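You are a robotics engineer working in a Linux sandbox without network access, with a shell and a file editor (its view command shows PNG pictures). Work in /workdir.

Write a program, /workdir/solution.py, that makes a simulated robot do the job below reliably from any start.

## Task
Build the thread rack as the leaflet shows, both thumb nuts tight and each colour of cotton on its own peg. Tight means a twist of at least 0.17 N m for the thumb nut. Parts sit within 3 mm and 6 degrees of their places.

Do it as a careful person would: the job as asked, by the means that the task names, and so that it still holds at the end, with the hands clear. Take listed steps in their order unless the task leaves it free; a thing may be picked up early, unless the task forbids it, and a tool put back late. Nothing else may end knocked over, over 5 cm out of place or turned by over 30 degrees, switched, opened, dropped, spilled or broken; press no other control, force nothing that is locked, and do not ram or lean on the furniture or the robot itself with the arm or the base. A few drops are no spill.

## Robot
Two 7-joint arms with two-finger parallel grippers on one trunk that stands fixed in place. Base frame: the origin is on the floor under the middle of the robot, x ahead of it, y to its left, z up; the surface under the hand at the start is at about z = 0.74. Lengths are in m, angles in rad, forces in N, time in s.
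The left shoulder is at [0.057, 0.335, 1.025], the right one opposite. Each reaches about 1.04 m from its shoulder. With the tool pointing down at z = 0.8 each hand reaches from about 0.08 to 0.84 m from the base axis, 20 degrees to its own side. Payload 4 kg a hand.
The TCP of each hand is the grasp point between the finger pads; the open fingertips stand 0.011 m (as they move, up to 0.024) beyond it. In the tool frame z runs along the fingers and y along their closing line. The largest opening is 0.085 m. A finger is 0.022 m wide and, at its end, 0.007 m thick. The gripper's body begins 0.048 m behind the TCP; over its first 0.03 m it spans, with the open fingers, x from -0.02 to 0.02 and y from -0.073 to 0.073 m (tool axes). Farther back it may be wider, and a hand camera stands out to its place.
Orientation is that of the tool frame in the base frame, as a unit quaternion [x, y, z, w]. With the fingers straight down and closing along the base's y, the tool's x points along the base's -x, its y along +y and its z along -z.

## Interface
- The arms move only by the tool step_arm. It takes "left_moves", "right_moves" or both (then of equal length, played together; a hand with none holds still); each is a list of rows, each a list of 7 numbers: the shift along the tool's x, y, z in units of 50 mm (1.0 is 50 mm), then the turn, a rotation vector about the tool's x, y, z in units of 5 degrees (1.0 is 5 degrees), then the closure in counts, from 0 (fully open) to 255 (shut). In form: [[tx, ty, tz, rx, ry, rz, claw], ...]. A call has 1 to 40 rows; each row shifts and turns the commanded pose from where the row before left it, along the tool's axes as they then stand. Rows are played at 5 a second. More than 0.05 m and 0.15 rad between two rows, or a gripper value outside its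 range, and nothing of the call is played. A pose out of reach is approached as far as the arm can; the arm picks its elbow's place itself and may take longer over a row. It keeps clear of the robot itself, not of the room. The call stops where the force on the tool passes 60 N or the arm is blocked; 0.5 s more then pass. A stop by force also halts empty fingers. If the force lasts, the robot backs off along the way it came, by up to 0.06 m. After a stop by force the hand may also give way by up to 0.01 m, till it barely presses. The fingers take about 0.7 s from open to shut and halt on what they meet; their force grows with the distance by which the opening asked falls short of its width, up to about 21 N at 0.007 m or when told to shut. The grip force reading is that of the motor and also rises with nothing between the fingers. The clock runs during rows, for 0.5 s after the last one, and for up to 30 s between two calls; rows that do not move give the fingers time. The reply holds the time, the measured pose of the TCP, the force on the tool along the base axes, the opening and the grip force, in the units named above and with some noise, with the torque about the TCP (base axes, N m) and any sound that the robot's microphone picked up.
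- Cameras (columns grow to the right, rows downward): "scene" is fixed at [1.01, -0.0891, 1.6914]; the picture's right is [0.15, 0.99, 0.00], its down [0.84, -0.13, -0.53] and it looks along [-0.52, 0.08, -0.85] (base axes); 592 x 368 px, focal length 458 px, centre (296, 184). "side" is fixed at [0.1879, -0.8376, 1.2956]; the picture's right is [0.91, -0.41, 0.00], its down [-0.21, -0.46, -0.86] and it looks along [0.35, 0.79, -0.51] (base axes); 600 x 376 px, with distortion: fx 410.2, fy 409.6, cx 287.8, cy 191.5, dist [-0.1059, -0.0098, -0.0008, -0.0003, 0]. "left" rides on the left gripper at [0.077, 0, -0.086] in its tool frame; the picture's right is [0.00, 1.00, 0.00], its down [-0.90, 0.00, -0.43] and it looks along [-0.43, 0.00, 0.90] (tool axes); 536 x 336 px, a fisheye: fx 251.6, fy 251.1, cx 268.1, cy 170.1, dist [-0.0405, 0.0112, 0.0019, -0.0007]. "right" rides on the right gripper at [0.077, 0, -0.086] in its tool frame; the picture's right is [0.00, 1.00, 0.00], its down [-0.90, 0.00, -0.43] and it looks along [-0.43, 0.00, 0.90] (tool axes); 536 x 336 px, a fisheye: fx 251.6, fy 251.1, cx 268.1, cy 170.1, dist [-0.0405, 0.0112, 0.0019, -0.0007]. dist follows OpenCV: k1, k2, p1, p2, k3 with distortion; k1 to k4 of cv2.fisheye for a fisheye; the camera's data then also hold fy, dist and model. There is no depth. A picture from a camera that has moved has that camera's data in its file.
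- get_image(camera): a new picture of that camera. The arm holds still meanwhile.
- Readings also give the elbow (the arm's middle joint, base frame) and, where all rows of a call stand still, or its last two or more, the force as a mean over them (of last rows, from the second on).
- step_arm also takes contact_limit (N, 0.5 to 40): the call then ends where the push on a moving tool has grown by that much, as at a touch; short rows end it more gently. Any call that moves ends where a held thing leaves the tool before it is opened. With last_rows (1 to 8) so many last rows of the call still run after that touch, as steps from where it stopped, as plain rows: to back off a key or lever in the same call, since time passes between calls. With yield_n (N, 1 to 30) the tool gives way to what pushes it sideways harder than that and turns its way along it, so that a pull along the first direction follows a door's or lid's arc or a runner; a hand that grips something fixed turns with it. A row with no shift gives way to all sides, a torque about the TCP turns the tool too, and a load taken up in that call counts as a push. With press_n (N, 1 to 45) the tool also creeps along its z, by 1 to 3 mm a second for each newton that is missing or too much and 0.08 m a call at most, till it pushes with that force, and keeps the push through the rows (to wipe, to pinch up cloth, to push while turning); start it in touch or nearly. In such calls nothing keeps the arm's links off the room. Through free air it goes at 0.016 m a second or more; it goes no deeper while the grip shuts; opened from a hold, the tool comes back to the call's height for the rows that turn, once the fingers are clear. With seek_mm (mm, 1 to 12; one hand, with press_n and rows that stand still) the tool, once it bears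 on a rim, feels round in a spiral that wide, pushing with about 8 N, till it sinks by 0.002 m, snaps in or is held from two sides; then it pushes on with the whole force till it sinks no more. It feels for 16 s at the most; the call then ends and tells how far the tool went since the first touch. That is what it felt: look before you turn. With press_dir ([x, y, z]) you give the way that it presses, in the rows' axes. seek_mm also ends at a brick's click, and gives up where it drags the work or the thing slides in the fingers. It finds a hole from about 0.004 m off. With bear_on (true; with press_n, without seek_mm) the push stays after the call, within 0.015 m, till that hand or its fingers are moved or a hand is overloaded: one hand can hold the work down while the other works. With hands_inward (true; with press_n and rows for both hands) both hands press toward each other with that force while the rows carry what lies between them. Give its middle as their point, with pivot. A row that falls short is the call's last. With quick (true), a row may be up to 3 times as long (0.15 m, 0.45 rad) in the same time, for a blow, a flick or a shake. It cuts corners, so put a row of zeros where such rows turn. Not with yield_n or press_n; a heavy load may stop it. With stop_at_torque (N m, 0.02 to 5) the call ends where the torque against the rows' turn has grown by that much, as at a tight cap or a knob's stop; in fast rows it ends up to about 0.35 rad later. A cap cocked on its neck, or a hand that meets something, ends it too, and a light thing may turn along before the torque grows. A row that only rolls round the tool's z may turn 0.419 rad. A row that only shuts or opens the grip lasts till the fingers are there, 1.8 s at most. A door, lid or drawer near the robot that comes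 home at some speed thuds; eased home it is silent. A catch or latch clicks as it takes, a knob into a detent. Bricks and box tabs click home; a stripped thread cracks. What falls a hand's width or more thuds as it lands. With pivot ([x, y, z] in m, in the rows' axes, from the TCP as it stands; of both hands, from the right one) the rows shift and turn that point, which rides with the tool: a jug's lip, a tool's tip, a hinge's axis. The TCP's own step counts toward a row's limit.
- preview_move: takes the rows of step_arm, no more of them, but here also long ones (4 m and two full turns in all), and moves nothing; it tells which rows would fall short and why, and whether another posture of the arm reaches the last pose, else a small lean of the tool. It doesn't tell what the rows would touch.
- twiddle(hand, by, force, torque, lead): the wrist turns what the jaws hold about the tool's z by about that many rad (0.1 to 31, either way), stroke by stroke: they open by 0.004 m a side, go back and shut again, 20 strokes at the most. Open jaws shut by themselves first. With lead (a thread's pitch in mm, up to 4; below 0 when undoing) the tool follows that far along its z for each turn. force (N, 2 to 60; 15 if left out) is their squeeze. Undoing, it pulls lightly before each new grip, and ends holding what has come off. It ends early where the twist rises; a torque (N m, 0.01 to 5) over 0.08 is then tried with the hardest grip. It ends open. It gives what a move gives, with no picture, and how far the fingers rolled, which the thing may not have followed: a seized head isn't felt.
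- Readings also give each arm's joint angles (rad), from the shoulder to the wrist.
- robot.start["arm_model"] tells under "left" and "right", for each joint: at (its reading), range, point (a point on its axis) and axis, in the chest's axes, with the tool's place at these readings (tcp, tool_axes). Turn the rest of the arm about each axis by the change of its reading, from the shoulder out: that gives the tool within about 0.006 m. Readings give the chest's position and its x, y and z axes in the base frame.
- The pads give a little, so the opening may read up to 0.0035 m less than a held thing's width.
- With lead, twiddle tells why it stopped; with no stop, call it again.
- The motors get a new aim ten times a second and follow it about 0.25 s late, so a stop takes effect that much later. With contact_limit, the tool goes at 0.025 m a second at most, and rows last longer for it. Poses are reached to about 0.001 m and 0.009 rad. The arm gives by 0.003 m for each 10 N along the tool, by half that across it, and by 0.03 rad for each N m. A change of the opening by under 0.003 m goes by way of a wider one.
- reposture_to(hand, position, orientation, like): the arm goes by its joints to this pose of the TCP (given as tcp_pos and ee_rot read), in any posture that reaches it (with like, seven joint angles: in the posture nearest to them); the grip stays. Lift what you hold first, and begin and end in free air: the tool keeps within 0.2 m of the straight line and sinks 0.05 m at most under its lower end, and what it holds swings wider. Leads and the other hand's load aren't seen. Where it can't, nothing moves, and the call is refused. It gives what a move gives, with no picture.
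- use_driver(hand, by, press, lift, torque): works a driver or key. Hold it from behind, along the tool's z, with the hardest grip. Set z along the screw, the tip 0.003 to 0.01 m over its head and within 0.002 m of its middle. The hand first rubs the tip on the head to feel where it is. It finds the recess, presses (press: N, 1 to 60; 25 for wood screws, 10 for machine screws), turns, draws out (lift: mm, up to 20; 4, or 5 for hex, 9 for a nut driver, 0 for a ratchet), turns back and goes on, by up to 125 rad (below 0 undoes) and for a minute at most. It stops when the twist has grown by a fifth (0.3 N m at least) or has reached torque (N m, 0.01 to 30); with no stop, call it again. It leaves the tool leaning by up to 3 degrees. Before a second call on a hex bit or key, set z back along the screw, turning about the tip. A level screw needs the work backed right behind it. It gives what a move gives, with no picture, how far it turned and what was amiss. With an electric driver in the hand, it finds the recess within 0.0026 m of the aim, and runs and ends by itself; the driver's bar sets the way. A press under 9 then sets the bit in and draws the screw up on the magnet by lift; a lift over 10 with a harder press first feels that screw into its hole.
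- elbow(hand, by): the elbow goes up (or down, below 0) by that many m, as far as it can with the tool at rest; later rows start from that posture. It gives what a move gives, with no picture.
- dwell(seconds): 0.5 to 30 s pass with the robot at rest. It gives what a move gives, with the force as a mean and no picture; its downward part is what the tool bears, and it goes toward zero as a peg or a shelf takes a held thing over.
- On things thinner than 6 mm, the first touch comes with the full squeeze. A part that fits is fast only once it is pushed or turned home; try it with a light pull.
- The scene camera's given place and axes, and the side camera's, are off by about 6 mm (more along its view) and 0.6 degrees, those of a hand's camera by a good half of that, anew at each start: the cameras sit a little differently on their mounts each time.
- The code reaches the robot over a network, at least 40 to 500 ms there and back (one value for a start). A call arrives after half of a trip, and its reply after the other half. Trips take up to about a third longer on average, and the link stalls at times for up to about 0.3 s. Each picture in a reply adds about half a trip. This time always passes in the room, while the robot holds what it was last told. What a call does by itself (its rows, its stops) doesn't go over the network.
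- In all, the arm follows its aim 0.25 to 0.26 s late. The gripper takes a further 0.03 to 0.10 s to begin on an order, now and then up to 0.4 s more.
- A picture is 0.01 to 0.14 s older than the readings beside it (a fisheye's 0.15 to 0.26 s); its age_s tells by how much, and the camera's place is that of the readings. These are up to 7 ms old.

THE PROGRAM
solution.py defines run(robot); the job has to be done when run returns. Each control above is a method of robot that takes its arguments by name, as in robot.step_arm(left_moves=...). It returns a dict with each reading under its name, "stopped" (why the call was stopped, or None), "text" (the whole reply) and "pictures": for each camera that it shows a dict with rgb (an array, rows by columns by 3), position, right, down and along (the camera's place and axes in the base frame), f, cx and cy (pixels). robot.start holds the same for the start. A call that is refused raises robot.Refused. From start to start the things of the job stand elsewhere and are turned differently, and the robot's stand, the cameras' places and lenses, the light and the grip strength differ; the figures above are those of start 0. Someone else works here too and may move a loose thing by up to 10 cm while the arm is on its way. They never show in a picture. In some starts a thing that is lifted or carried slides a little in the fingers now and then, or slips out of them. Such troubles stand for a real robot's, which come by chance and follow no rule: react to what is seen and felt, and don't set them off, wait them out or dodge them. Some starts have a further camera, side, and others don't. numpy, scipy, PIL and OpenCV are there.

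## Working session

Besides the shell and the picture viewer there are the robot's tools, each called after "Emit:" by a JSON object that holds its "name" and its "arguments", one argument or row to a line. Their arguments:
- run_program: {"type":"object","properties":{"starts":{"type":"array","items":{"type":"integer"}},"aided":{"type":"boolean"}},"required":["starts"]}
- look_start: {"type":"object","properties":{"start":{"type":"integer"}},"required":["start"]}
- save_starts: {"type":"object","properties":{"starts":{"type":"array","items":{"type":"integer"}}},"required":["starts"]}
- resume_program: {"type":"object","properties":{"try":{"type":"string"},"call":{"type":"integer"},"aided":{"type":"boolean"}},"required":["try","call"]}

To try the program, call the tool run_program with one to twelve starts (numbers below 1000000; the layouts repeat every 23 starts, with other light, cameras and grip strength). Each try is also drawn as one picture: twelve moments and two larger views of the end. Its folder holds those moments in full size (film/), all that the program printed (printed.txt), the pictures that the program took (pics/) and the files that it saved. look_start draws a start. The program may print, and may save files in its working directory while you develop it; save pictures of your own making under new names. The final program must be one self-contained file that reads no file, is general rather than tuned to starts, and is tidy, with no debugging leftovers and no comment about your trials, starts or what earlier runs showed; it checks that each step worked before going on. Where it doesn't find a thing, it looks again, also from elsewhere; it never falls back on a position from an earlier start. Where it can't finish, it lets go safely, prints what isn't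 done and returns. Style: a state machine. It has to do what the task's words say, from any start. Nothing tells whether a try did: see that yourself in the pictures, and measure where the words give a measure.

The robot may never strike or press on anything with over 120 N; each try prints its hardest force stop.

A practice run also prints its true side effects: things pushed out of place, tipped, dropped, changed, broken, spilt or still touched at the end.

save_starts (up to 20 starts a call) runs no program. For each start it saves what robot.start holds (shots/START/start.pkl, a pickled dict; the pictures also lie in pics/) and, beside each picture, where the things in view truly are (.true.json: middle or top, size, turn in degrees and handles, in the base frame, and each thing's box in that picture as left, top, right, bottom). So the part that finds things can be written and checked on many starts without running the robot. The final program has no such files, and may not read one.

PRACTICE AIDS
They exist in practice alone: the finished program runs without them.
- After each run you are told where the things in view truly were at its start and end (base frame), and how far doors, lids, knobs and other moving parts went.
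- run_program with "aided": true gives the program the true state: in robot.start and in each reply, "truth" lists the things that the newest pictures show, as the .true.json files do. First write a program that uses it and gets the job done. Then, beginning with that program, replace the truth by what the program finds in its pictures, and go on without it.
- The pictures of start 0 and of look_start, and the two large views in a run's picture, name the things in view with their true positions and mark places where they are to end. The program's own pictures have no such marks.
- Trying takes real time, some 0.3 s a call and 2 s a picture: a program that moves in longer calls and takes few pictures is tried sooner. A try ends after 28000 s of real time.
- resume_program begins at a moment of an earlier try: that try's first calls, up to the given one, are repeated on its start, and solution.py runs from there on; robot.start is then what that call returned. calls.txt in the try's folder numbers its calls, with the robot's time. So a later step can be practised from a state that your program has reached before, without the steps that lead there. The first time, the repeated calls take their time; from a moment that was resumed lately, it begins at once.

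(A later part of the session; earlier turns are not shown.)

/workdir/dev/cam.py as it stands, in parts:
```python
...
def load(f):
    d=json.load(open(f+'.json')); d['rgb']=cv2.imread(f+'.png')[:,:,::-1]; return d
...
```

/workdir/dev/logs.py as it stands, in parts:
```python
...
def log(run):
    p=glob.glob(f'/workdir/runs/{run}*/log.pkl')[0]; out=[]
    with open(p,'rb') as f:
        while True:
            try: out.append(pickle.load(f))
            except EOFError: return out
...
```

```bash
cd /workdir && cat src/60_grasps.py src/65_steps.py dev/q16.py dev/t6.py dev/vt.py dev/logs.py dev/logwrap.py dev/common_t.py dev/fake.py; cat dev/o1.txt dev/o2.txt
```

```text
# ---------------------------------------------------------------- choosing grasps

SLACK, HOVER = 9 * MM, 0.04


@dataclass
class Grips:
    """Ways to hold a shape: the tool's poses in its axes, its width between the pads, how poor each hold is."""
    poses: np.ndarray
    widths: np.ndarray
    costs: np.ndarray

    def __getitem__(self, chosen):
        return Grips(self.poses[chosen], self.widths[chosen], self.costs[chosen])


def pinches(shape, closing, width, faces, anchors, pitches, depths, asides=(0,), weight=0.1):
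    """Holds across a pair of faces: the anchor lies so deep in the pads and so far aside of their middle."""
    tip, sideways = fingertip(width * MM), np.cross(closing, -Z)
    face = np.vstack([apply(solid.pose, list(itertools.product(*[Shape.spread(half, 1.5 * MM) for half in solid.half])))
                      for solid in faces])
    hand = hand_balls(int(width + 12))
    for anchor, pitch, depth, aside in itertools.product(anchors, pitches, depths, asides):
        pose = frame_zx(np.array(anchor) * MM, -Z, sideways) @ turn(np.radians(pitch) * Y) \
            @ frame((aside * MM, 0, depth * MM - tip))
        local = (apply(inverse(pose), face + error * MM * sideways) for error in (-2, 2))
        patches = [points[(np.abs(points[:, 0]) < 10.5 * MM) & (np.abs(points[:, 2] - tip + 0.016) < 0.015)]
                   for points in local]
        if min(len(patch) for patch in patches) < 4:
            continue
        if shape.body.distance(np.c_[apply(pose, hand[:, :3]), hand[:, 3]]).min() < 3 * MM:
            continue
        spread = min(np.sqrt(patch.var(axis=0).sum()) for patch in patches)
        lever = np.linalg.norm((apply(pose, patches[0].mean(axis=0)) - shape.core.mean(axis=0))[:2])
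        if lever * weight < 25 * spread:
            yield pose, width * MM, 6 * MM / spread + lever * (weight / 11 / spread + 8)


@functools.lru_cache(maxsize=None)
def grips_of(shape):
    def pitches(most):
        return range(-most, most + 1, 15)

    def plank(length, width, top):
        return pinches(shape, Y, width, [box((-length, length), (0, 0), (0, top))],
                       [(x, 0, top / 2) for x in (0, -22, 22, -44, 44, -70, 70)], pitches(60), range(-10, 7, 2), weight=0.6)

    if shape is REEL:
        holds = pinches(REEL, Y, 26, [box((0, 0), (0, 0), (0, 40))], [(0, 0, 28)], pitches(120), (1, 5, 9, 14), (-5, 0, 5))
    elif shape is NUT:
        holds = pinches(NUT, Y, 26, [box((0, 0), (0, 0), (5, 16))], [(0, 0, 10.5)], pitches(180)[1:], (2, 4, 6, 9),
                        (-7, -3.5, 0, 3.5, 7))
    elif shape is RAIL:
        holds = plank(110, 34, RAIL_TOP)
    elif shape is BAR:
        holds = plank(114, 22, BAR_TOP)
    else:
        plates = [Solid(solid.pose, solid.half * [0, 1, 1]) for solid in SIDE.solids if not solid.round]
        anchors = [(0, -78, 24), (0, -55, 24), (0, -26, 46), (0, 0, 46), (0, 26, 72), (0, 78, 60), (0, 78, 140)]
        holds = [*pinches(SIDE, X, 10, plates, anchors, pitches(90), (2, 7, 14), weight=1.3),
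                 *pinches(SIDE, Y, 24, [box((-5, 5), (78, 78), (104, 160))], [(0, 78, 135)], pitches(135),
                          (-6, -3, 0, 3, 10), weight=2.0)]
        holds += [(pose @ turn(np.pi * Z), width, cost) for pose, width, cost in holds]
    return Grips(*(np.array(column) for column in zip(*holds)))


def backed_off(poses, by=HOVER):
    """The poses drawn back as nearly upward as the plane of the pads allows."""
    closing, poses = poses[..., :3, 1], poses.copy()
    poses[..., :3, 3] += by * unit(Z - closing[..., 2:] * closing)
    return poses


def awkwardness(hand, poses):
    """What it costs to work at the poses: the arm's strain, and the tool's lean."""
    flat = poses.reshape(-1, 4, 4)
    upward = flat[:, 2, :3]
    lean = 0.8 * (1 + upward[:, 2]) + 0.6 * np.maximum(-upward[:, 0], 0) + np.abs(upward[:, 1])
    cost = np.maximum(hand.strain(flat), hand.strain(backed_off(flat))) + lean
    return np.where(np.abs(upward[:, 1]) < 0.7, cost, np.inf).reshape(poses.shape[:-2])


def crowding(gaps):
    return np.where(gaps > MM, 3 * np.exp(-np.abs(gaps) / (2.5 * MM)) + 0.5 * np.exp(-np.abs(gaps) / 0.015), np.inf)


class Options:
    """The poses with which a hand could hold a thing at one place; their costs are made exact only as needed."""

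    def __init__(self, hand, thing, pose, grips):
        self.hand, self.grips, self.obstacles = hand, grips, hand.obstacles(thing)
        self.poses = pose @ thing.shape.symmetries @ grips.poses[:, None]
        self.awkward = awkwardness(hand, self.poses)
        self.cost, self.exact = self.awkward.copy(), np.isinf(self.awkward)
        self.weigh(*np.nonzero(~self.exact), whole=False)

    def weigh(self, rows, columns, whole):
        for width in np.unique(self.grips.widths[rows]):
            chosen = rows[self.grips.widths[rows] == width], columns[self.grips.widths[rows] == width]
            poses, body = self.poses[chosen], self.hand.body(width + SLACK)
            if whole:
                gaps = np.min([*self.hand.clearance(poses, body, self.obstacles),
                               *self.hand.clearance(backed_off(poses, HOVER / 2), body, self.obstacles)], axis=0)
            else:
                tips = body[(body[:, 2] > body[:, 2].max() - 1e-6)]
                gaps = np.minimum(*self.hand.clearance(poses, tips, self.obstacles))
            self.cost[chosen] = self.awkward[chosen] + crowding(gaps)
            self.exact[chosen] = whole | np.isinf(self.cost[chosen])

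    def refine(self, rows):
        columns = np.argsort(self.cost[rows], axis=1)[:, :4]
        rows = np.broadcast_to(rows[:, None], columns.shape)
        vague = ~self.exact[rows, columns]
        self.weigh(rows[vague], columns[vague], whole=True)

    def best(self, row):
        return self.poses[row, self.cost[row].argmin()]


def agree(*options, count=1):
    """The cheapest grips that suit all the options: their indices and their costs."""
    while True:
        total = options[0].grips.costs + sum(option.cost.min(axis=1) for option in options)
        order = np.argsort(total)[:count + 15]
        order = order[np.isfinite(total[order])]
        best = order[:count]
        if all(option.exact[best, option.cost[best].argmin(axis=1)].all() for option in options):
            return best, total[best]
        for option in options:
            option.refine(order)


@dataclass
class Move:
    """One carry of a thing: to its place in the rack, or to a stop on the way where it is taken anew."""
    cost: float
    hand: Hand
    thing: Thing
    grasp: np.ndarray
    width: float
    stop: np.ndarray = None


def carry(hand, thing, start, goal, grips):
    """The best way to carry the thing from one pose to another in one hold, or None."""
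    taking, leaving = Options(hand, thing, start, grips), Options(hand, thing, goal, grips)
    for row, cost in zip(*agree(taking, leaving)):
        return Move(cost, hand, thing, taking.best(row), grips.widths[row])
    return None


def cheapest(moves):
    return min((move for move in moves if move), key=lambda move: move.cost, default=None)


def resting_places(rig, thing):
    """Poses in which the thing could be set down, well supported and clear of the others."""
    shape, others = thing.shape, [other for other in rig.things if other is not thing]
    solids = Solids([solid for other in others for solid in other.solids])
    poses = []
    for rest in lying(shape, UPRIGHT + ON_EDGE * (shape is NUT), LEVELS):
        rest = shifted(rest, -apply(rest, shape.middle) * [1, 1, 0])
        level = apply(rest, shape.corners)[:, 2].min()
        outline = apply(rest, shape.edges[:, :3]) * [1, 1, 0]
        outline = outline[spread_out(outline, 24, 5 * MM)]
        outline = np.vstack([outline + 8 * MM * unit(outline), 0 * Z])
        turns = shape.turns if rest[2, 2] > 0.9 else 1
        places = np.array([level_frame(point * [1, 1, 0], yaw) for point in raster(rig.area, 0.04)
                           for yaw in np.arange(0, 2 * np.pi / turns - 0.01, np.pi / 6)])
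        ground = (outline @ places[:, :3, :3].transpose(0, 2, 1) + places[:, None, :3, 3]).reshape(-1, 3)
        borne = rig.on_table(ground) if level < TABLE + MM else solids.distance(as_balls(ground + (level - MM) * Z)) < 0
        clear = solids.distance(np.c_[ground + (level + 6 * MM) * Z, np.full(len(ground), 5 * MM)]) > 0
        poses += list(places[(borne & clear).reshape(len(places), -1).all(axis=1)] @ rest)
    return np.array(poses).reshape(-1, 4, 4)


def ease(hand, shape, places, grips):
    """For each place the least cost of holding the shape there in one of the grips, whatever is in the way."""
    if not len(grips.costs):
        return np.full(len(places), np.inf)
    symmetries = shape.symmetries[::3 if shape.turns > 2 else 1]
    return np.array([(awkwardness(hand, place @ symmetries @ grips.poses[:, None]).min(axis=1) + grips.costs).min()
                     for place in places])


def workable(hand, thing, pose):
    """A choice of the grips that work at this pose."""
    grips = grips_of(thing.shape)
    rows, _ = agree(Options(hand, thing, pose, grips), count=150)
    return grips[rows]


def by_way_of_a_stop(rig, thing, goal):
    """The best first move where the thing has to be set down and taken anew, or None."""
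    places = resting_places(rig, thing)
    places = places[np.argsort(np.linalg.norm(places[:, :3, 3] - rig.all(BASE)[0].centre, axis=1))][:1200]
    places = places[::1 + len(places) // 300]
    taking, leaving = ({hand: workable(hand, thing, pose) for hand in rig.hands} for pose in (thing.pose, goal))
    promise = sum(np.minimum(np.min([ease(hand, thing.shape, places, grips[::1 + len(grips.costs) // 40])
                                     for hand, grips in choice.items()], axis=0), most)
                  for choice, most in ((taking, np.inf), (leaving, 30)))
    moves = []
    for tried, index in enumerate(np.argsort(promise)[:60]):
        if np.isinf(promise[index]) or (tried >= 10 and any(move.cost < 30 for move in moves)):
            break
        first, second = (cheapest(carry(hand, thing, start, end, grips) for hand, grips in choice.items() if len(grips.costs))
                         for choice, start, end in ((taking, thing.pose, places[index]), (leaving, places[index], goal)))
        if first:
            first.stop = places[index]
            first.cost += second.cost if second else 30 + 10 * tilt_of(first.stop)
            moves.append(first)
    return cheapest(moves)


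def plan(rig, things, goal):
    """The best first move that brings one of the things toward the goal, or None."""
    direct = cheapest(carry(hand, thing, thing.pose, goal, grips_of(thing.shape)) for thing in things for hand in rig.hands)
    if direct and direct.cost < 11:
        return direct
    return cheapest([direct, *(by_way_of_a_stop(rig, thing, goal) for thing in things)])


# ---------------------------------------------------------------- the leaflet's steps

# Where each kind of part meets the rack (own axes), and how far it slides on.
MATING = {SIDE: ([-0.09 * Y, 0.09 * Y], 10 * MM), RAIL: ([-0.1 * X, 0.1 * X], DOWEL * MM),
          REEL: ([0 * X], (PEG_TOP - RAIL_TOP) * MM), BAR: ([-0.1 * X, 0.1 * X], (STUD_TOP - POST_TOP) * MM),
          NUT: ([0 * X], (STUD_TOP - POST_TOP - BAR_TOP) * MM)}


@dataclass(eq=False)
class Step:
    """One part of the rack: it goes to a point (millimetres) of the part below, or midway between two."""
    name: str
    shape: Shape
    below: tuple = ()
    point: tuple = (0, 0, 0)
    colour: str = ""
    part: Thing = None
    done: bool = False
    failures: int = 0

    @property
    def goal(self):
        poses = [step.part.pose @ frame(np.array(self.point) * MM) for step in self.below]
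        if len(poses) == 1:
            return poses[0]
        left, right = (pose[:3, 3] for pose in poses)
        return frame_zx((left + right) / 2, Z, right - left)

    def matched(self, pose):
        """The same placing of the part, with its axes as near to the goal's as its symmetry allows."""
        poses = pose @ self.shape.symmetries
        return poses[np.argmax(np.einsum("nij,ij->n", poses[:, :3, :3], self.goal[:3, :3]))]

    def misses(self, pose):
        """By how much each mating point of the part at this pose misses its place."""
        points = MATING[self.shape][0]
        return apply(self.matched(pose), points) - apply(self.goal, points)

    def is_met_by(self, pose, distance=2.5 * MM):
        return np.linalg.norm(self.misses(pose), axis=1).max() < distance and tilt_of(self.matched(pose)) < 0.1


def leaflet_steps():
    base = Step("base", BASE)
    sides = [Step(f"{name} side", SIDE, (base,), (x, 0, SLOT_FLOOR)) for name, x in (("left", -SLOT_X), ("right", SLOT_X))]
    rails = [Step(f"{name} rail", RAIL, tuple(sides), (0, y, top)) for name, (y, top) in zip(("bottom", "middle", "top"), STEPS)]
    rows = (("white", "grey", "brown", "black"), ("green", "teal", "blue", "purple"), ("red", "orange", "yellow", "pink"))
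    reels = [Step(f"{colour} reel", REEL, (rail,), (x, 0, RAIL_TOP), colour)
             for rail, colours in zip(rails[::-1], rows) for colour, x in zip(colours, PEGS)]
    bar = Step("tie bar", BAR, tuple(sides), (0, STUD_Y, POST_TOP))
    nuts = [Step(f"{side.name.split()[0]} thumb nut", NUT, (side,), (0, STUD_Y, POST_TOP + BAR_TOP)) for side in sides]
    return [base, *sides, *rails, *reels, bar, *nuts]
from fake import *
def setup(s):
    c,V,K=cached_all(s); rig=fake_rig(s); rig.things=K
    for h in rig.hands: h.reposture(h.stance(1.35*np.sign(h.shoulder[1]),.36,1.15))
    rig.area=area_round(np.vstack([apply(t.pose,t.shape.corners) for t in rig.all(BASE,BOARD)]),.05)
    rig.ground=Delaunay([t.centre[:2] for t in K]); return rig
if __name__=='__main__':
  t0=time.time(); print([(s.name,len(grips_of(s).costs)) for s in (REEL,NUT,RAIL,BAR,SIDE)],time.time()-t0)
  for s in map(int,sys.argv[1:]):
    rig=setup(s); S=leaflet_steps(); S[0].part=rig.all(BASE)[0]; out=[]; T0=time.time()
    for st in S[1:]:
        for k in range(4):
            t0=time.time(); m=plan(rig,[t for t in rig.all(st.shape) if not t.placed and t.colour==st.colour],st.goal)
            if m is None: out.append(st.name+' NONE'); break
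            out.append('%s %s %.1f p%.0f%s%s'%(st.name.replace(' reel',''),m.hand.name[0],m.cost,np.degrees(np.pi-tilt_of(m.grasp)),' (%.1fs)'%(time.time()-t0) if time.time()-t0>1 else '','' if m.stop is None else ' via%s t%.0f'%(m.stop[:3,3].round(2),np.degrees(tilt_of(m.stop)))))
            if m.stop is None: m.thing.pose=st.goal; m.thing.placed=True; st.part=m.thing; break
            m.thing.pose=m.stop
        if st.part is None: st.part=Thing(st.shape,st.goal)
    print(s,'%.0fs'%(time.time()-T0),' | '.join(out))
def corners_of(things): return np.vstack([apply(t.pose,t.shape.corners) for t in things])
def run(robot):
    rig=Rig(robot); views=[]
    for h in rig.hands:
        h.follow(h.raised(h.aim[None],1.15-h.aim[2,3]))
    for h in rig.hands:
        s=np.sign(h.shoulder[1])
        h.reposture(h.stance(1.35*s,0.36,1.15))
    for h in rig.hands:
        s=np.sign(h.shoulder[1])
        for b,d in ((0.6,0.36),(0.1,0.56),(-0.3,0.62),(-0.7,0.45),(0.0,0.36)):
            h.go(h.stance(b*s,d,1.16,0.5)); views.append(h.look())
        h.park()
    rig.things=find_layout(views); rig.floor=TABLE+0.04
    print([round(t.score,2) for t in rig.things])
    base=rig.all(BASE)[0]; flat=rig.all(BASE,BOARD)
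    points=raster(corners_of(flat),0.15)
    owner=[min(rig.hands,key=lambda h:h.handicap(p)) for p in points]
    for h in rig.hands:
        earlier=[]
        for k in range(6):
            pose=h.outlook(base.centre,0.28,earlier); earlier.append(pose)
            try: h.go(pose)
            except Trouble as t: say(h,str(t)); print(h.reading('joint angles'),gap(h.pose,pose),h.posture(pose[None])[:3])
            views.append(h.look())
        for p,o in zip(points,owner):
            if o is h:
                pose=h.outlook(p,0.27)
                if pose is None: print('no pose',p); continue
                try: h.go(pose)
                except Trouble as t: say(h,str(t)); print(h.reading('joint angles'),gap(h.pose,pose),h.posture(pose[None])[:3])
                views.append(h.look())
        h.park()
    print(len(views),rig.reply['time_s'])
import sys,glob,json,time; sys.path.insert(0,'/workdir/dev'); sys.path.insert(0,'/workdir')
from sol import *
import sol
from cam import load
from truth import things as true_things
np.set_printoptions(precision=4,suppress=True,linewidth=200)
def from_truth(t):
    n=t['name']; sh=BASE if 'base' in n else SIDE if 'side' in n else BAR if 'bar' in n else REEL
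    p=level_frame([*t['centre'][:2],t['foot_top_z'][0]],np.radians(t['yaw']))
    return Thing(sh,p,colour=n.split()[0] if sh is REEL else '')
def desc(t): return '%-12s c %s yaw %7.2f tilt %6.2f low %.4f score %.2f'%(t,t.centre,np.degrees(yaw_of(t.pose)),np.degrees(tilt_of(t.pose)),apply(t.pose,t.shape.corners)[:,2].min(),t.score)
def draw(view,things,s=3,others=None,crop=None,gain=1.3,mask=False):
    im=np.clip(view.rgb[...,::-1]*float(gain),0,255).astype(np.uint8)
    if mask: im[view.free==0]=im[view.free==0]//2+np.uint8([60,0,0])
    im=cv2.resize(im,None,fx=s,fy=s,interpolation=cv2.INTER_CUBIC)
    for t in things:
        for tr in traces_of(t,[view],things if others is None else others,2):
            for p,q in zip((tr.pixels+0.5)*s-0.5,np.max(tr.strength*np.exp(-.5*(tr.offsets/.8)**2),axis=1)):
                cv2.circle(im,(int(p[0]*16),int(p[1]*16)),int(16*max(1,s/3)),(0,255,0) if q>0.4 else (0,0,255),-1,cv2.LINE_AA,4)
    if crop is not None:
        c,r=crop; uv=(view.project(np.array(c))+0.5)*s; r=int(r*s); im=cv2.getRectSubPix(im,(2*r,2*r),tuple(float(x) for x in uv))
    return im
def grid(ims,cols,out='/workdir/v/a.png'):
    ims=list(ims)
    while len(ims)%cols: ims.append(np.zeros_like(ims[0]))
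    cv2.imwrite(out,np.vstack([np.hstack(ims[i:i+cols]) for i in range(0,len(ims),cols)]))
def edge_report(pairs,others,minn=8):
    from collections import defaultdict
    D=defaultdict(list)
    for t,views in pairs:
      for tr in traces_of(t,views,others,4):
        loc=apply(inverse(t.pose),tr.points)/MM; pull=tr.pull@t.pose[:3,:3]*MM
        k=np.argmax(tr.strength*np.exp(-.5*(tr.offsets/2.5)**2),1); i=np.arange(len(k)); off=tr.offsets[i,k]; st=tr.strength[i,k]
        E=t.shape.edges
        for p,g,o,s in zip(loc,pull,off,st):
            j=np.argmin(np.linalg.norm(E[:,:3]/MM-p,axis=1))
            if s<0.4 or np.linalg.norm(E[j,:3]/MM-p)>0.01: continue
            ax=np.argmax(np.abs(E[j,3:6]))
            if abs(E[j,3+ax])<0.9999: continue
            D[tuple('*' if a==ax else round(float(p[a]),1) for a in range(3))].append((*g,o))
    for key in sorted(D,key=str):
        A=np.array(D[key])
        if len(A)<minn: continue
        w=np.ones(len(A))
        for it in range(8):
            x=np.linalg.solve((A[:,:3].T*w)@A[:,:3]+np.eye(3)*0.3,(A[:,:3].T*w)@A[:,3]); r=A[:,3]-A[:,:3]@x; w=1/(1+(r/0.5)**2)
        print(key,len(A),x.round(2),round(float(np.median(abs(r))),2))
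SHAPES={s.name:s for s in (SLOTTED,PINS,BASE,BOARD,LEAFLET,SIDE,RAIL,BAR,REEL,NUT)}
def cached(s):
    import pickle
    c,V,F=pickle.load(open(f'/workdir/dev/cache/{s}.pkl','rb')); return c,V,[Thing(SHAPES[n],p) for n,p in F]
def ortho(V,pose,xs,ys,pitch=0.001,power=12):
    a=np.arange(*xs,pitch); b=np.arange(*ys,pitch)[::-1]; A,B=np.meshgrid(a,b); P=apply(pose,np.dstack([A,B,0*A])); tot=0; W=0
    for v in V:
        uv=v.project(P); e=v.pose[:3,3]; d=np.linalg.norm(P-e,axis=-1); w=(np.abs((e-pose[:3,3])@pose[:3,2])/d*0.3/d)**power*v.sample(uv,v.free)
        tot=tot+w[...,None]*v.sample(uv); W=W+w
    return np.clip(1.25*tot/(W[...,None]+1e-30),0,255).astype(np.uint8)[...,::-1].copy()
def cached_all(s):
    import pickle
    c,V,_=cached(s); K=[Thing(SHAPES[n],p) for n,p in pickle.load(open(f'/workdir/dev/cache/{s}_all.pkl','rb'))]; tt=true_things(s)
    for t in K:
        if t.shape is REEL:
            x=min(tt,key=lambda x:np.linalg.norm(np.array(x['centre'])-t.centre)); t.colour=x['name'].split()[0] if np.linalg.norm(np.array(x['centre'])-t.centre)<.01 else 'none'
    return c,V,K
def round_report(pairs,minn=10):
    from collections import defaultdict
    D=defaultdict(list)
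    for t,views,others in pairs:
      sh=t.shape; rods=[(s.pose[0,3]/MM,s.pose[1,3]/MM) for s in sh.solids if s.round]+([(-100,0),(100,0)] if sh in (RAIL,BAR) else [])
      for tr in traces_of(t,views,others,3):
        loc=apply(inverse(t.pose),tr.points)/MM; pull=tr.pull@t.pose[:3,:3]*MM
        k=np.argmax(tr.strength*np.exp(-.5*(tr.offsets/1.5)**2),1); i=np.arange(len(k)); off=tr.offsets[i,k]; st=tr.strength[i,k]
        for p,g,o,s in zip(loc,pull,off,st):
            c=min(rods,key=lambda c:np.hypot(p[0]-c[0],p[1]-c[1])); d=np.r_[p[:2]-c,0]; r=np.linalg.norm(d)
            if s<0.5 or r>(14 if sh.turns==24 else 4): continue
            rim=np.linalg.norm(sh.edges[:,:3]/MM-p,axis=1).min()<0.01
            D[(round(c[0],1),round(c[1],1),round(2*r,1),round(p[2],1) if rim else -1)].append((2*0.5*g@d/r,g[0],g[1],g[2],o))
    for key in sorted(D):
        A=np.array(D[key])
        if len(A)<minn: continue
        w=np.ones(len(A))
        for it in range(8):
            x=np.linalg.solve((A[:,:4].T*w)@A[:,:4]+np.eye(4)*0.3,(A[:,:4].T*w)@A[:,4]); r=A[:,4]-A[:,:4]@x; w=1/(1+(r/0.5)**2)
        print('  ',tuple(map(float,key)),len(A),'d_dia %.2f dx %.2f dy %.2f dz %.2f'%(2*x[0],*x[1:]),round(float(np.median(abs(r))),2))
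import pickle,glob
def log(run):
    p=glob.glob(f'/workdir/runs/{run}*/log.pkl')[0]; out=[]
    with open(p,'rb') as f:
        while True:
            try: out.append(pickle.load(f))
            except EOFError: return out
def views_of(run,cams=None):
    import sol
    cams=cams or {'left':sol.Camera(),'right':sol.Camera()}; V=[]; last=None
    for name,kw,r,dt in log(run):
        if name=='get_image':
            h=kw['camera']
            if h in cams: V.append(sol.View(r['pictures'][h],cams[h],last[h+'_opening'])); V[-1].hand=h; V[-1].truth=r.get('truth')
        elif 'time_s' in r: last=r
    return cams,V

_run = run
def run(robot):
    import pickle, time
    if 'arm_model' not in robot.start:
        print('no arm model'); robot.start['arm_model'] = pickle.load(open('/workdir/shots/0/start.pkl','rb'))['arm_model']
    class Spy:
        Refused = robot.Refused
        start = robot.start
        def __getattr__(self, name):
            def call(**kw):
                t = time.time()
                try:
                    r = getattr(robot, name)(**kw)
                except robot.Refused as e:
                    pickle.dump((name, kw, {'refused': str(e)}, 0), f); f.flush()
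                    raise
                pickle.dump((name, kw, r, time.time() - t), f); f.flush()
                return r
            return call
    with open('log.pkl', 'wb') as f:
        pickle.dump(('start', {}, robot.start, 0), f)
        _run(Spy())

np.set_printoptions(precision=4,suppress=True,linewidth=200)
def say(a,tag):
    r=a.rig.reply
    print(tag,'t',r['time_s'],'p',a.pose[:3,3],'F',a.force,'T',a.reading('torque'),'op',a.opening,'gf',r[a.name+'_grip_force'],'|',[l[:400 if "stopped in row" not in l else 70] for l in r["text"].split("\n") if not re.match(r"(left|right|time|chest)[_ ]",l)])
from vt import *
import pickle,copy
class Fake:
    """Kinematic stand-in: plays rows exactly."""
    class Refused(Exception): pass
    def __init__(s,n):
        s.start=pickle.load(open(f'/workdir/shots/{n}/start.pkl','rb')); s.r={k:v for k,v in s.start.items() if k not in('pictures',)}
        s.P={h:frame(s.r[h+'_tcp_pos'],Rotation.from_quat(s.r[h+'_ee_rot']).as_matrix()) for h in('left','right')}; s.rig=None; s.path=[]
    def put(s,h):
        s.r=dict(s.r); P=s.P[h]; s.r[h+'_tcp_pos']=P[:3,3].copy(); s.r[h+'_ee_rot']=Rotation.from_matrix(P[:3,:3]).as_quat()
        a=[x for x in s.rig.hands if x.name==h][0]; _,b,r,e,_=a.posture(P[None]); s.r[h+'_elbow']=e[0]; s.r[h+'_joint angles']=[0,0,0,0,0,b[0],a.roll_sign*r[0]]
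        return s.r
    def step_arm(s,**kw):
        for h in ('left','right'):
            for row in kw.get(h+'_moves',[]):
                assert np.linalg.norm(row[:3])<=1 and np.linalg.norm(row[3:6])*np.radians(5)<=0.42,row
                s.P[h]=s.P[h]@frame(np.array(row[:3])*.05)@turn(np.radians(5)*np.array(row[3:6])); s.r['time_s']+=0.2; s.path.append((h,s.P[h]))
                s.r[h+'_opening']=min(.085,.086*(1-row[6]/255))
            if h+'_moves' in kw: s.put(h)
        s.r['time_s']+=0.8; return s.r
    def reposture_to(s,hand,position,orientation,like):
        s.P[hand]=frame(position,Rotation.from_quat(orientation).as_matrix()); return s.put(hand)
    def elbow(s,hand,by): return s.put(hand)
def fake_rig(n):
    f=Fake(n); f.rig=Rig(f); return f.rig
thumb nut 2.8s 0.58(t0:256,195) 0.54(t0:480,86)
thumb nut 5.4s 0.51(t0:794,78) 0.48(t131:537,-13)
thumb nut 2.5s 0.65(t180:570,472) 0.57(t0:520,328)
thumb nut 3.7s 0.62(t0:461,-46) 0.58(t0:600,-111)
[('reel', 182), ('thumb nut', 382), ('rail', 409), ('tie bar', 397), ('side', 396)] 1.665708065032959
1 17s left side l 3.1 p60 (3.8s) via[ 0.59 -0.04  0.74] t0 | left side r 0.8 p0 | right side l 4.6 p60 (1.8s) via[0.54 0.34 0.76] t0 | right side l 1.0 p0 | bottom rail r 1.8 p22 | middle rail r 2.7 p30 | top rail r 5.3 p45 | white l 1.4 p0 | grey l 1.4 p0 | brown l 1.5 p0 | black l 2.2 p15 | green r 3.5 p15 | teal r 2.2 p15 | blue l 2.6 p15 (1.0s) | purple l 1.9 p15 (1.1s) | red l 1.5 p15 | orange l 1.9 p15 | yellow l 1.9 p15 (1.2s) | pink l 2.1 p13 (1.9s) | tie bar l 1.6 p0 | left thumb nut r 3.1 p0 | right thumb nut l 3.8 p15
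4 17s left side l 5.6 p60 | right side NONE | bottom rail r 1.7 p0 | middle rail r 3.2 p30 | top rail r 6.2 p45 | white r 1.5 p15 | grey l 1.7 p15 | brown l 1.8 p27 | black l 1.9 p30 | green r 1.4 p15 | teal r 1.9 p10 | blue r 1.8 p15 | purple r 1.8 p15 | red l 1.4 p3 | orange r 1.9 p15 | yellow r 1.7 p0 | pink l 2.6 p30 (2.0s) | tie bar l 4.0 p15 | left thumb nut l 4.0 p30 (1.3s) | right thumb nut r 9.1 p13 (6.3s) via[ 0.62 -0.22  0.75] t90 | right thumb nut r 3.9 p0
5 17s left side l 3.1 p60 | right side l 4.1 p60 | bottom rail l 1.4 p0 | middle rail l 4.6 p45 | top rail l 6.1 p45 | white l 1.3 p0 | grey l 1.6 p15 | brown l 1.5 p13 | black l 1.8 p30 | green l 3.9 p15 | teal l 2.0 p15 (1.0s) | blue l 2.0 p15 | purple r 2.0 p30 | red l 1.3 p0 | orange l 1.7 p0 | yellow l 1.9 p0 | pink r 1.8 p15 | tie bar l 3.6 p15 | left thumb nut l 3.2 p0 | right thumb nut NONE
7 6s left side r 1.0 p0 | right side r 0.9 p0 | bottom rail r 1.5 p0 | middle rail r 1.4 p0 | top rail r 2.6 p15 | white r 1.3 p0 | grey r 1.8 p0 | brown r 1.3 p0 | black r 3.1 p30 | green r 2.2 p15 | teal r 1.9 p0 | blue r 3.0 p15 | purple r 1.6 p0 | red r 1.4 p0 | orange r 2.6 p15 | yellow r 2.3 p0 | pink r 1.5 p0 | tie bar r 1.6 p0 | left thumb nut r 3.1 p0 | right thumb nut r 3.1 p0
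thumb nut 2.8s 0.59(t0:363,-126) 0.57(t0:561,-326)
thumb nut 4.3s 0.59(t0:304,-39) 0.58(t0:610,-426)
thumb nut 3.7s 0.63(t5:437,218) 0.52(t0:792,136)
[('reel', 182), ('thumb nut', 382), ('rail', 409), ('tie bar', 397), ('side', 396)] 1.714143991470337
8 9s left side r 1.0 p0 | right side r 0.8 p0 | bottom rail r 2.2 p0 | middle rail r 1.5 p0 | top rail r 1.4 p0 | white r 1.3 p0 | grey r 1.3 p0 | brown r 2.4 p30 | black r 1.3 p0 | green r 1.4 p0 | teal r 1.7 p0 | blue r 2.3 p15 | purple r 2.8 p30 | red l 1.6 p15 (1.0s) | orange r 4.2 p0 (1.0s) | yellow l 2.8 p30 | pink r 1.6 p0 | tie bar r 1.6 p0 | left thumb nut r 3.1 p0 | right thumb nut r 3.1 p0
19 9s left side r 1.0 p0 | right side r 1.0 p0 | bottom rail r 1.4 p0 | middle rail r 1.4 p0 | top rail r 2.2 p18 | white r 1.3 p2 | grey l 4.8 p30 | brown r 1.7 p15 | black r 1.3 p0 | green r 1.3 p0 | teal r 1.7 p0 | blue r 1.7 p0 | purple r 1.9 p15 | red l 2.5 p5 (1.0s) | orange l 2.4 p30 | yellow r 1.7 p0 | pink r 1.5 p0 | tie bar r 1.6 p0 | left thumb nut r 3.1 p0 | right thumb nut r 3.1 p0
22 16s left side l 4.2 p60 | right side l 11.0 p45 (1.4s) via[ 0.92 -0.15  0.76] t0 | right side r 2.7 p75 | bottom rail r 2.7 p30 | middle rail r 3.6 p30 | top rail r 35.3 p45 (1.5s) via[ 0.84 -0.17  0.76] t0 | top rail r 34.1 p30 (1.3s) via[ 0.84 -0.17  0.76] t0 | top rail r 33.5 p15 (1.3s) via[ 0.84 -0.23  0.76] t0 | top rail r 33.3 p15 (1.4s) via[ 0.84 -0.23  0.76] t0 | white l 1.4 p15 | grey l 1.4 p15 | brown r 2.2 p33 | black l 2.1 p28 | green l 1.4 p0 | teal l 2.1 p4 | blue r 1.8 p18 | purple r 3.5 p24 (1.1s) | red r 1.3 p0 | orange r 1.7 p0 | yellow r 1.8 p0 | pink l 2.4 p30 | tie bar l 2.9 p15 | left thumb nut l 3.3 p5 | right thumb nut l 4.4 p45
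```

```bash
cd /workdir && df -h . | tail -1; du -sh runs; ls runs; ls runs/013_start4 | head; ls runs/013_start4/pics | head -5; cat dev/q12.py truth.py; free -m; python3 - <<'E'
import sys; sys.path.insert(0,'dev')
from logs import *
L=log('011_start0') if glob.glob('runs/011_start0*/log.pkl') else None
import glob
print(glob.glob('runs/*/log.pkl'))
E
```

```text
/dev/vda        252G  2.2G   79G   3% /
480M	runs
003_start1
004_start0
005_start0
006_start0
007_start0
007_start1
007_start3
008_start0
009_start0
010_start0
011_start0
012_start16
012_start3
012_start9
013_start1
013_start19
013_start22
013_start4
013_start5
013_start7
013_start8
calls.txt
film
film.png
log.pkl
pics
printed.txt
solution.py
000_left.json
000_left.png
000_right.json
000_right.png
000_scene.json
from vt import *
import pickle
sol.EXTRA=2
for s in map(int,sys.argv[1:]):
    c,V,F=cached(s); tt=true_things(s)
    P=np.vstack([apply(t.pose,t.shape.corners) for t in F if t.shape in (BASE,BOARD)])
    sw=Sweep(V[10:],area_round(P,.11)); balance(V,F); known=F+find_pins(V,F); print('start',s,sw.cells)
    for sh,n in ((RAIL,3),(BAR,1),(REEL,12),(NUT,2)):
        t0=time.time(); B=find(sh,n,sw,known)
        def err(t):
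            d=[np.linalg.norm(np.array(x['centre'])-t.centre) for x in tt if sh.name in x['name']]
            return '%.0f'%(1000*min(d)) if d else '%d,%d'%tuple(t.centre[:2]*1000)
        print(sh.name,'%.1fs'%(time.time()-t0),' '.join('%.2f(t%.0f:%s)'%(t.score,np.degrees(tilt_of(t.pose)),err(t)) for t in B[9 if n==12 else 0:]))
        known+=B[:n]
        if sh is REEL:
            name_colours(B[:n],list(COTTONS),V,known); print('wrong colours',[t.colour for t in B[:n] if min(tt,key=lambda x:np.linalg.norm(np.array(x['centre'])-t.centre))['name'].split()[0]!=t.colour])
    pickle.dump([(t.shape.name,t.pose) for t in known],open(f'cache/{s}_all.pkl','wb'))
import json, glob, pickle, numpy as np
def things(s):
    out={}
    for f in glob.glob(f'/workdir/shots/{s}/pics/*.true.json'):
        for t in json.load(open(f))['things']:
            out[(t['name'],tuple(t['centre']))]=t
    return list(out.values())
def start(s):
    return pickle.load(open(f'/workdir/shots/{s}/start.pkl','rb'))
               total        used        free      shared  buff/cache   available
Mem:            3984         271        3799          13          74        3713
Swap:              0           0           0
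['runs/007_start1/log.pkl', 'runs/013_start22/log.pkl', 'runs/008_start0/log.pkl', 'runs/013_start4/log.pkl', 'runs/012_start9/log.pkl', 'runs/013_start7/log.pkl', 'runs/012_start3/log.pkl', 'runs/009_start0/log.pkl', 'runs/013_start8/log.pkl', 'runs/007_start3/log.pkl', 'runs/011_start0/log.pkl', 'runs/007_start0/log.pkl', 'runs/010_start0/log.pkl', 'runs/013_start5/log.pkl', 'runs/012_start16/log.pkl', 'runs/013_start1/log.pkl', 'runs/013_start19/log.pkl']
```

```bash
cd /workdir && cat dev/t4.py; tail -c 3000 runs/011*/printed.txt; python3 -c "
import json;d=json.load(open('shots/4/pics/000_scene.true.json')) if 0 else None
import glob;f=glob.glob('shots/4/**/*.true.json',recursive=True);print(f);d=json.load(open(f[0]));print(str(d)[:900])"
```

```text
def tpose(t): return level_frame([*t['centre'][:2],t['foot_top_z'][0]],np.radians(t['yaw']))
def sides(rig): print([(t['centre'],t['yaw'],t['tilt'],t['foot_top_z']) for t in rig.reply['truth'] if 'side' in t['name'] or 'base' in t['name']])
def exact(a,g,n=3):
    for i in range(n):
        a.follow([g],rest=2)
        if gap(a.pose,g)[0]<0.0005: break
def run(robot):
    rig=Rig(robot); L,R=rig.arms
    R.claw=255; pic(R); say(R,'resumed')
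    c=R.pose[:3,3]-0.0135*Z
    R.set_opening(0.04); R.follow([shifted(R.aim,0.03*Z)])
    def at(phi,dz=0,p=0.8):
        z=np.sin(p)*heading(phi)-np.cos(p)*Z
        return tool(c+dz*Z-0.011*z+0.004*Z,z,Z)
    a0,a1=0.5,-1.0
    go(R,at(a0,0.03),'tilted'); exact(R,at(a0)); pic(R); say(R,'ready')
    for k in range(12):
        dz=-k*0.00024
        R.claw=claw_for(0.022 if k<6 else 0.0); R.play(R.still(3))
        R.follow([at(a,dz) for a in np.linspace(a0,a1,13)[1:]],rest=0,stop_at_torque=0.15); say(R,'stroke'); sides(rig)
        R.claw=claw_for(0.036); R.play(R.still(2))
        R.follow([at(a,dz) for a in np.linspace(a1,a0,13)[1:]],rest=0)
        if k in (5,11): exact(R,at(a0)); pic(R)
    R.follow([shifted(R.aim,0.05*Z)])
    S=tpose(tr(rig,'stepped side',1))
    L.reposture(tool([0.45,0.25,1.05],-Z,Y))
    go(R,tool([0.45,-0.45,1.1],-Z,-Y))
    p=0.0
    g=S@tool([0,-0.072,0.036],[0,np.sin(p),-np.cos(p)],-Y)
    R.set_opening(0.035)
    go(R,shifted(g,0.2*Z),'over'); R.follow([shifted(g,0.03*Z)]); exact(R,g); sides(rig)
    R.shut(); say(R,'shut'); sides(rig)
    R.follow([shifted(g,0.03*Z)],step=0.005); say(R,'lift'); sides(rig)
    for i in range(3):
        R.play(R.still(10)); sides(rig)
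    R.follow([shifted(g,0.1*Z)]); sides(rig); R.follow([shifted(g,0.03*Z)]); sides(rig); pic(R)
41, 0.753], 2.0, 0, [0.74, 0.766]), ([0.612, -0.353, 0.837], 168.0, 1, [0.746, 0.927]), ([0.667, -0.365, 0.836], 167.0, 0, [0.746, 0.927])]
stroke t 198.8 p [ 0.5903 -0.4226  0.9423] F [-0.5 -0.6  0.1] T [ 0.01  0.1  -0.02] op 0.0246 gf 20.8 | []
[([0.608, -0.041, 0.753], 2.0, 0, [0.74, 0.766]), ([0.612, -0.352, 0.837], 167.0, 0, [0.746, 0.927]), ([0.667, -0.365, 0.836], 167.0, 0, [0.746, 0.927])]
stroke t 211.1 p [ 0.5888 -0.422   0.9422] F [-0.1  0.  -0.2] T [ 0.02 -0.06  0.03] op 0.0244 gf 20.4 | []
[([0.608, -0.041, 0.753], 2.0, 0, [0.74, 0.766]), ([0.612, -0.353, 0.837], 167.0, 0, [0.746, 0.928]), ([0.667, -0.365, 0.836], 167.0, 0, [0.746, 0.927])]
stroke t 222.8 p [ 0.5893 -0.4224  0.9417] F [-0.2  1.3  0.9] T [0.04 0.08 0.02] op 0.0242 gf 21.3 | []
[([0.608, -0.041, 0.753], 2.0, 0, [0.74, 0.766]), ([0.612, -0.353, 0.837], 167.0, 0, [0.746, 0.928]), ([0.667, -0.365, 0.836], 167.0, 0, [0.746, 0.927])]
stroke t 234.8 p [ 0.5892 -0.4223  0.9417] F [-0.1  0.6  0.3] T [0.01 0.   0.06] op 0.0244 gf 20.7 | []
[([0.608, -0.041, 0.753], 2.0, 0, [0.74, 0.766]), ([0.612, -0.353, 0.837], 167.0, 0, [0.746, 0.927]), ([0.667, -0.365, 0.836], 167.0, 0, [0.746, 0.927])]
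stroke t 245.9 p [ 0.5892 -0.4217  0.9408] F [0.4 0.7 0.2] T [0.01 0.04 0.01] op 0.0247 gf 21.1 | []
[([0.608, -0.041, 0.753], 2.0, 0, [0.74, 0.766]), ([0.612, -0.352, 0.837], 167.0, 0, [0.746, 0.927]), ([0.667, -0.365, 0.836], 167.0, 0, [0.746, 0.927])]
over miss 0.0019 0.008 t 275.8 p [ 0.6819 -0.2939  0.981 ] F [-0.4 -0.1 -0.4] T [-0.02  0.    0.  ] op 0.0345 gf 0.1 | []
[([0.608, -0.041, 0.753], 2.0, 0, [0.74, 0.766]), ([0.612, -0.352, 0.836], 167.0, 0, [0.746, 0.927]), ([0.667, -0.365, 0.836], 167.0, 0, [0.746, 0.927])]
shut t 284.0 p [ 0.6836 -0.2957  0.7832] F [ 0.13 -0.15  0.22] T [ 0.02  0.02 -0.01] op 0.0099 gf 20.8 | []
[([0.608, -0.041, 0.753], 2.0, 0, [0.74, 0.766]), ([0.612, -0.352, 0.836], 167.0, 0, [0.746, 0.927]), ([0.668, -0.366, 0.836], 167.0, 0, [0.746, 0.927])]
lift t 286.3 p [ 0.6835 -0.2955  0.8136] F [-0.4 -0.2 -1.3] T [ 0.1  -0.03  0.  ] op 0.0099 gf 20.9 | []
[([0.608, -0.041, 0.753], 2.0, 0, [0.74, 0.766]), ([0.612, -0.352, 0.836], 167.0, 0, [0.746, 0.927]), ([0.667, -0.365, 0.867], 167.0, 0, [0.776, 0.957])]
[([0.608, -0.041, 0.753], 2.0, 0, [0.74, 0.766]), ([0.612, -0.352, 0.836], 167.0, 0, [0.746, 0.927]), ([0.667, -0.366, 0.867], 167.0, 0, [0.776, 0.957])]
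[([0.608, -0.041, 0.753], 2.0, 0, [0.74, 0.766]), ([0.612, -0.352, 0.836], 167.0, 0, [0.746, 0.927]), ([0.667, -0.366, 0.866], 167.0, 0, [0.776, 0.957])]
[([0.608, -0.041, 0.753], 2.0, 0, [0.74, 0.766]), ([0.612, -0.352, 0.836], 167.0, 0, [0.746, 0.927]), ([0.667, -0.366, 0.866], 167.0, 0, [0.776, 0.957])]
[([0.608, -0.041, 0.753], 2.0, 0, [0.74, 0.766]), ([0.612, -0.352, 0.836], 167.0, 0, [0.746, 0.927]), ([0.668, -0.366, 0.938], 167.0, 0, [0.847, 1.028])]
[([0.608, -0.041, 0.753], 2.0, 0, [0.74, 0.766]), ([0.612, -0.352, 0.836], 167.0, 0, [0.746, 0.927]), ([0.669, -0.364, 0.867], 167.0, 0, [0.776, 0.958])]
['shots/4/pics/000_side.true.json', 'shots/4/pics/000_scene.true.json', 'shots/4/pics/000_right.true.json', 'shots/4/pics/000_left.true.json']
{'time_s': 0.0, 'things': [{'name': 'rack base', 'centre': [0.701, -0.048, 0.753], 'size': [0.24, 0.2, 0.026], 'yaw': -48.0, 'tilt': 0, 'foot_top_z': [0.74, 0.766], 'box': [285, 195, 368, 240]}, {'name': 'red cotton reel', 'centre': [0.648, 0.281, 0.76], 'size': [0.027, 0.025, 0.04], 'yaw': -158.0, 'tilt': 0, 'foot_top_z': [0.74, 0.78], 'box': [361, 170, 370, 183]}, {'name': 'orange cotton reel', 'centre': [0.554, 0.245, 0.776], 'size': [0.027, 0.025, 0.04], 'yaw': 119.0, 'tilt': 0, 'foot_top_z': [0.756, 0.796], 'box': [333, 162, 341, 176]}, {'name': 'yellow cotton reel', 'centre': [0.552, -0.119, 0.76], 'size': [0.027, 0.025, 0.04], 'yaw': 56.0, 'tilt': 0, 'foot_top_z': [0.74, 0.78], 'box': [261, 200, 270, 216]}, {'name': 'pink cotton reel', 'centre': [0.728, 0.127, 0.76], 'size': [0.027, 0.025, 0.04], 'yaw': -21.0, 'tilt': 0, 'foot_top_z': [0.74, 0.78], 'box': [359, 189, 369, 204]}, {'
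```

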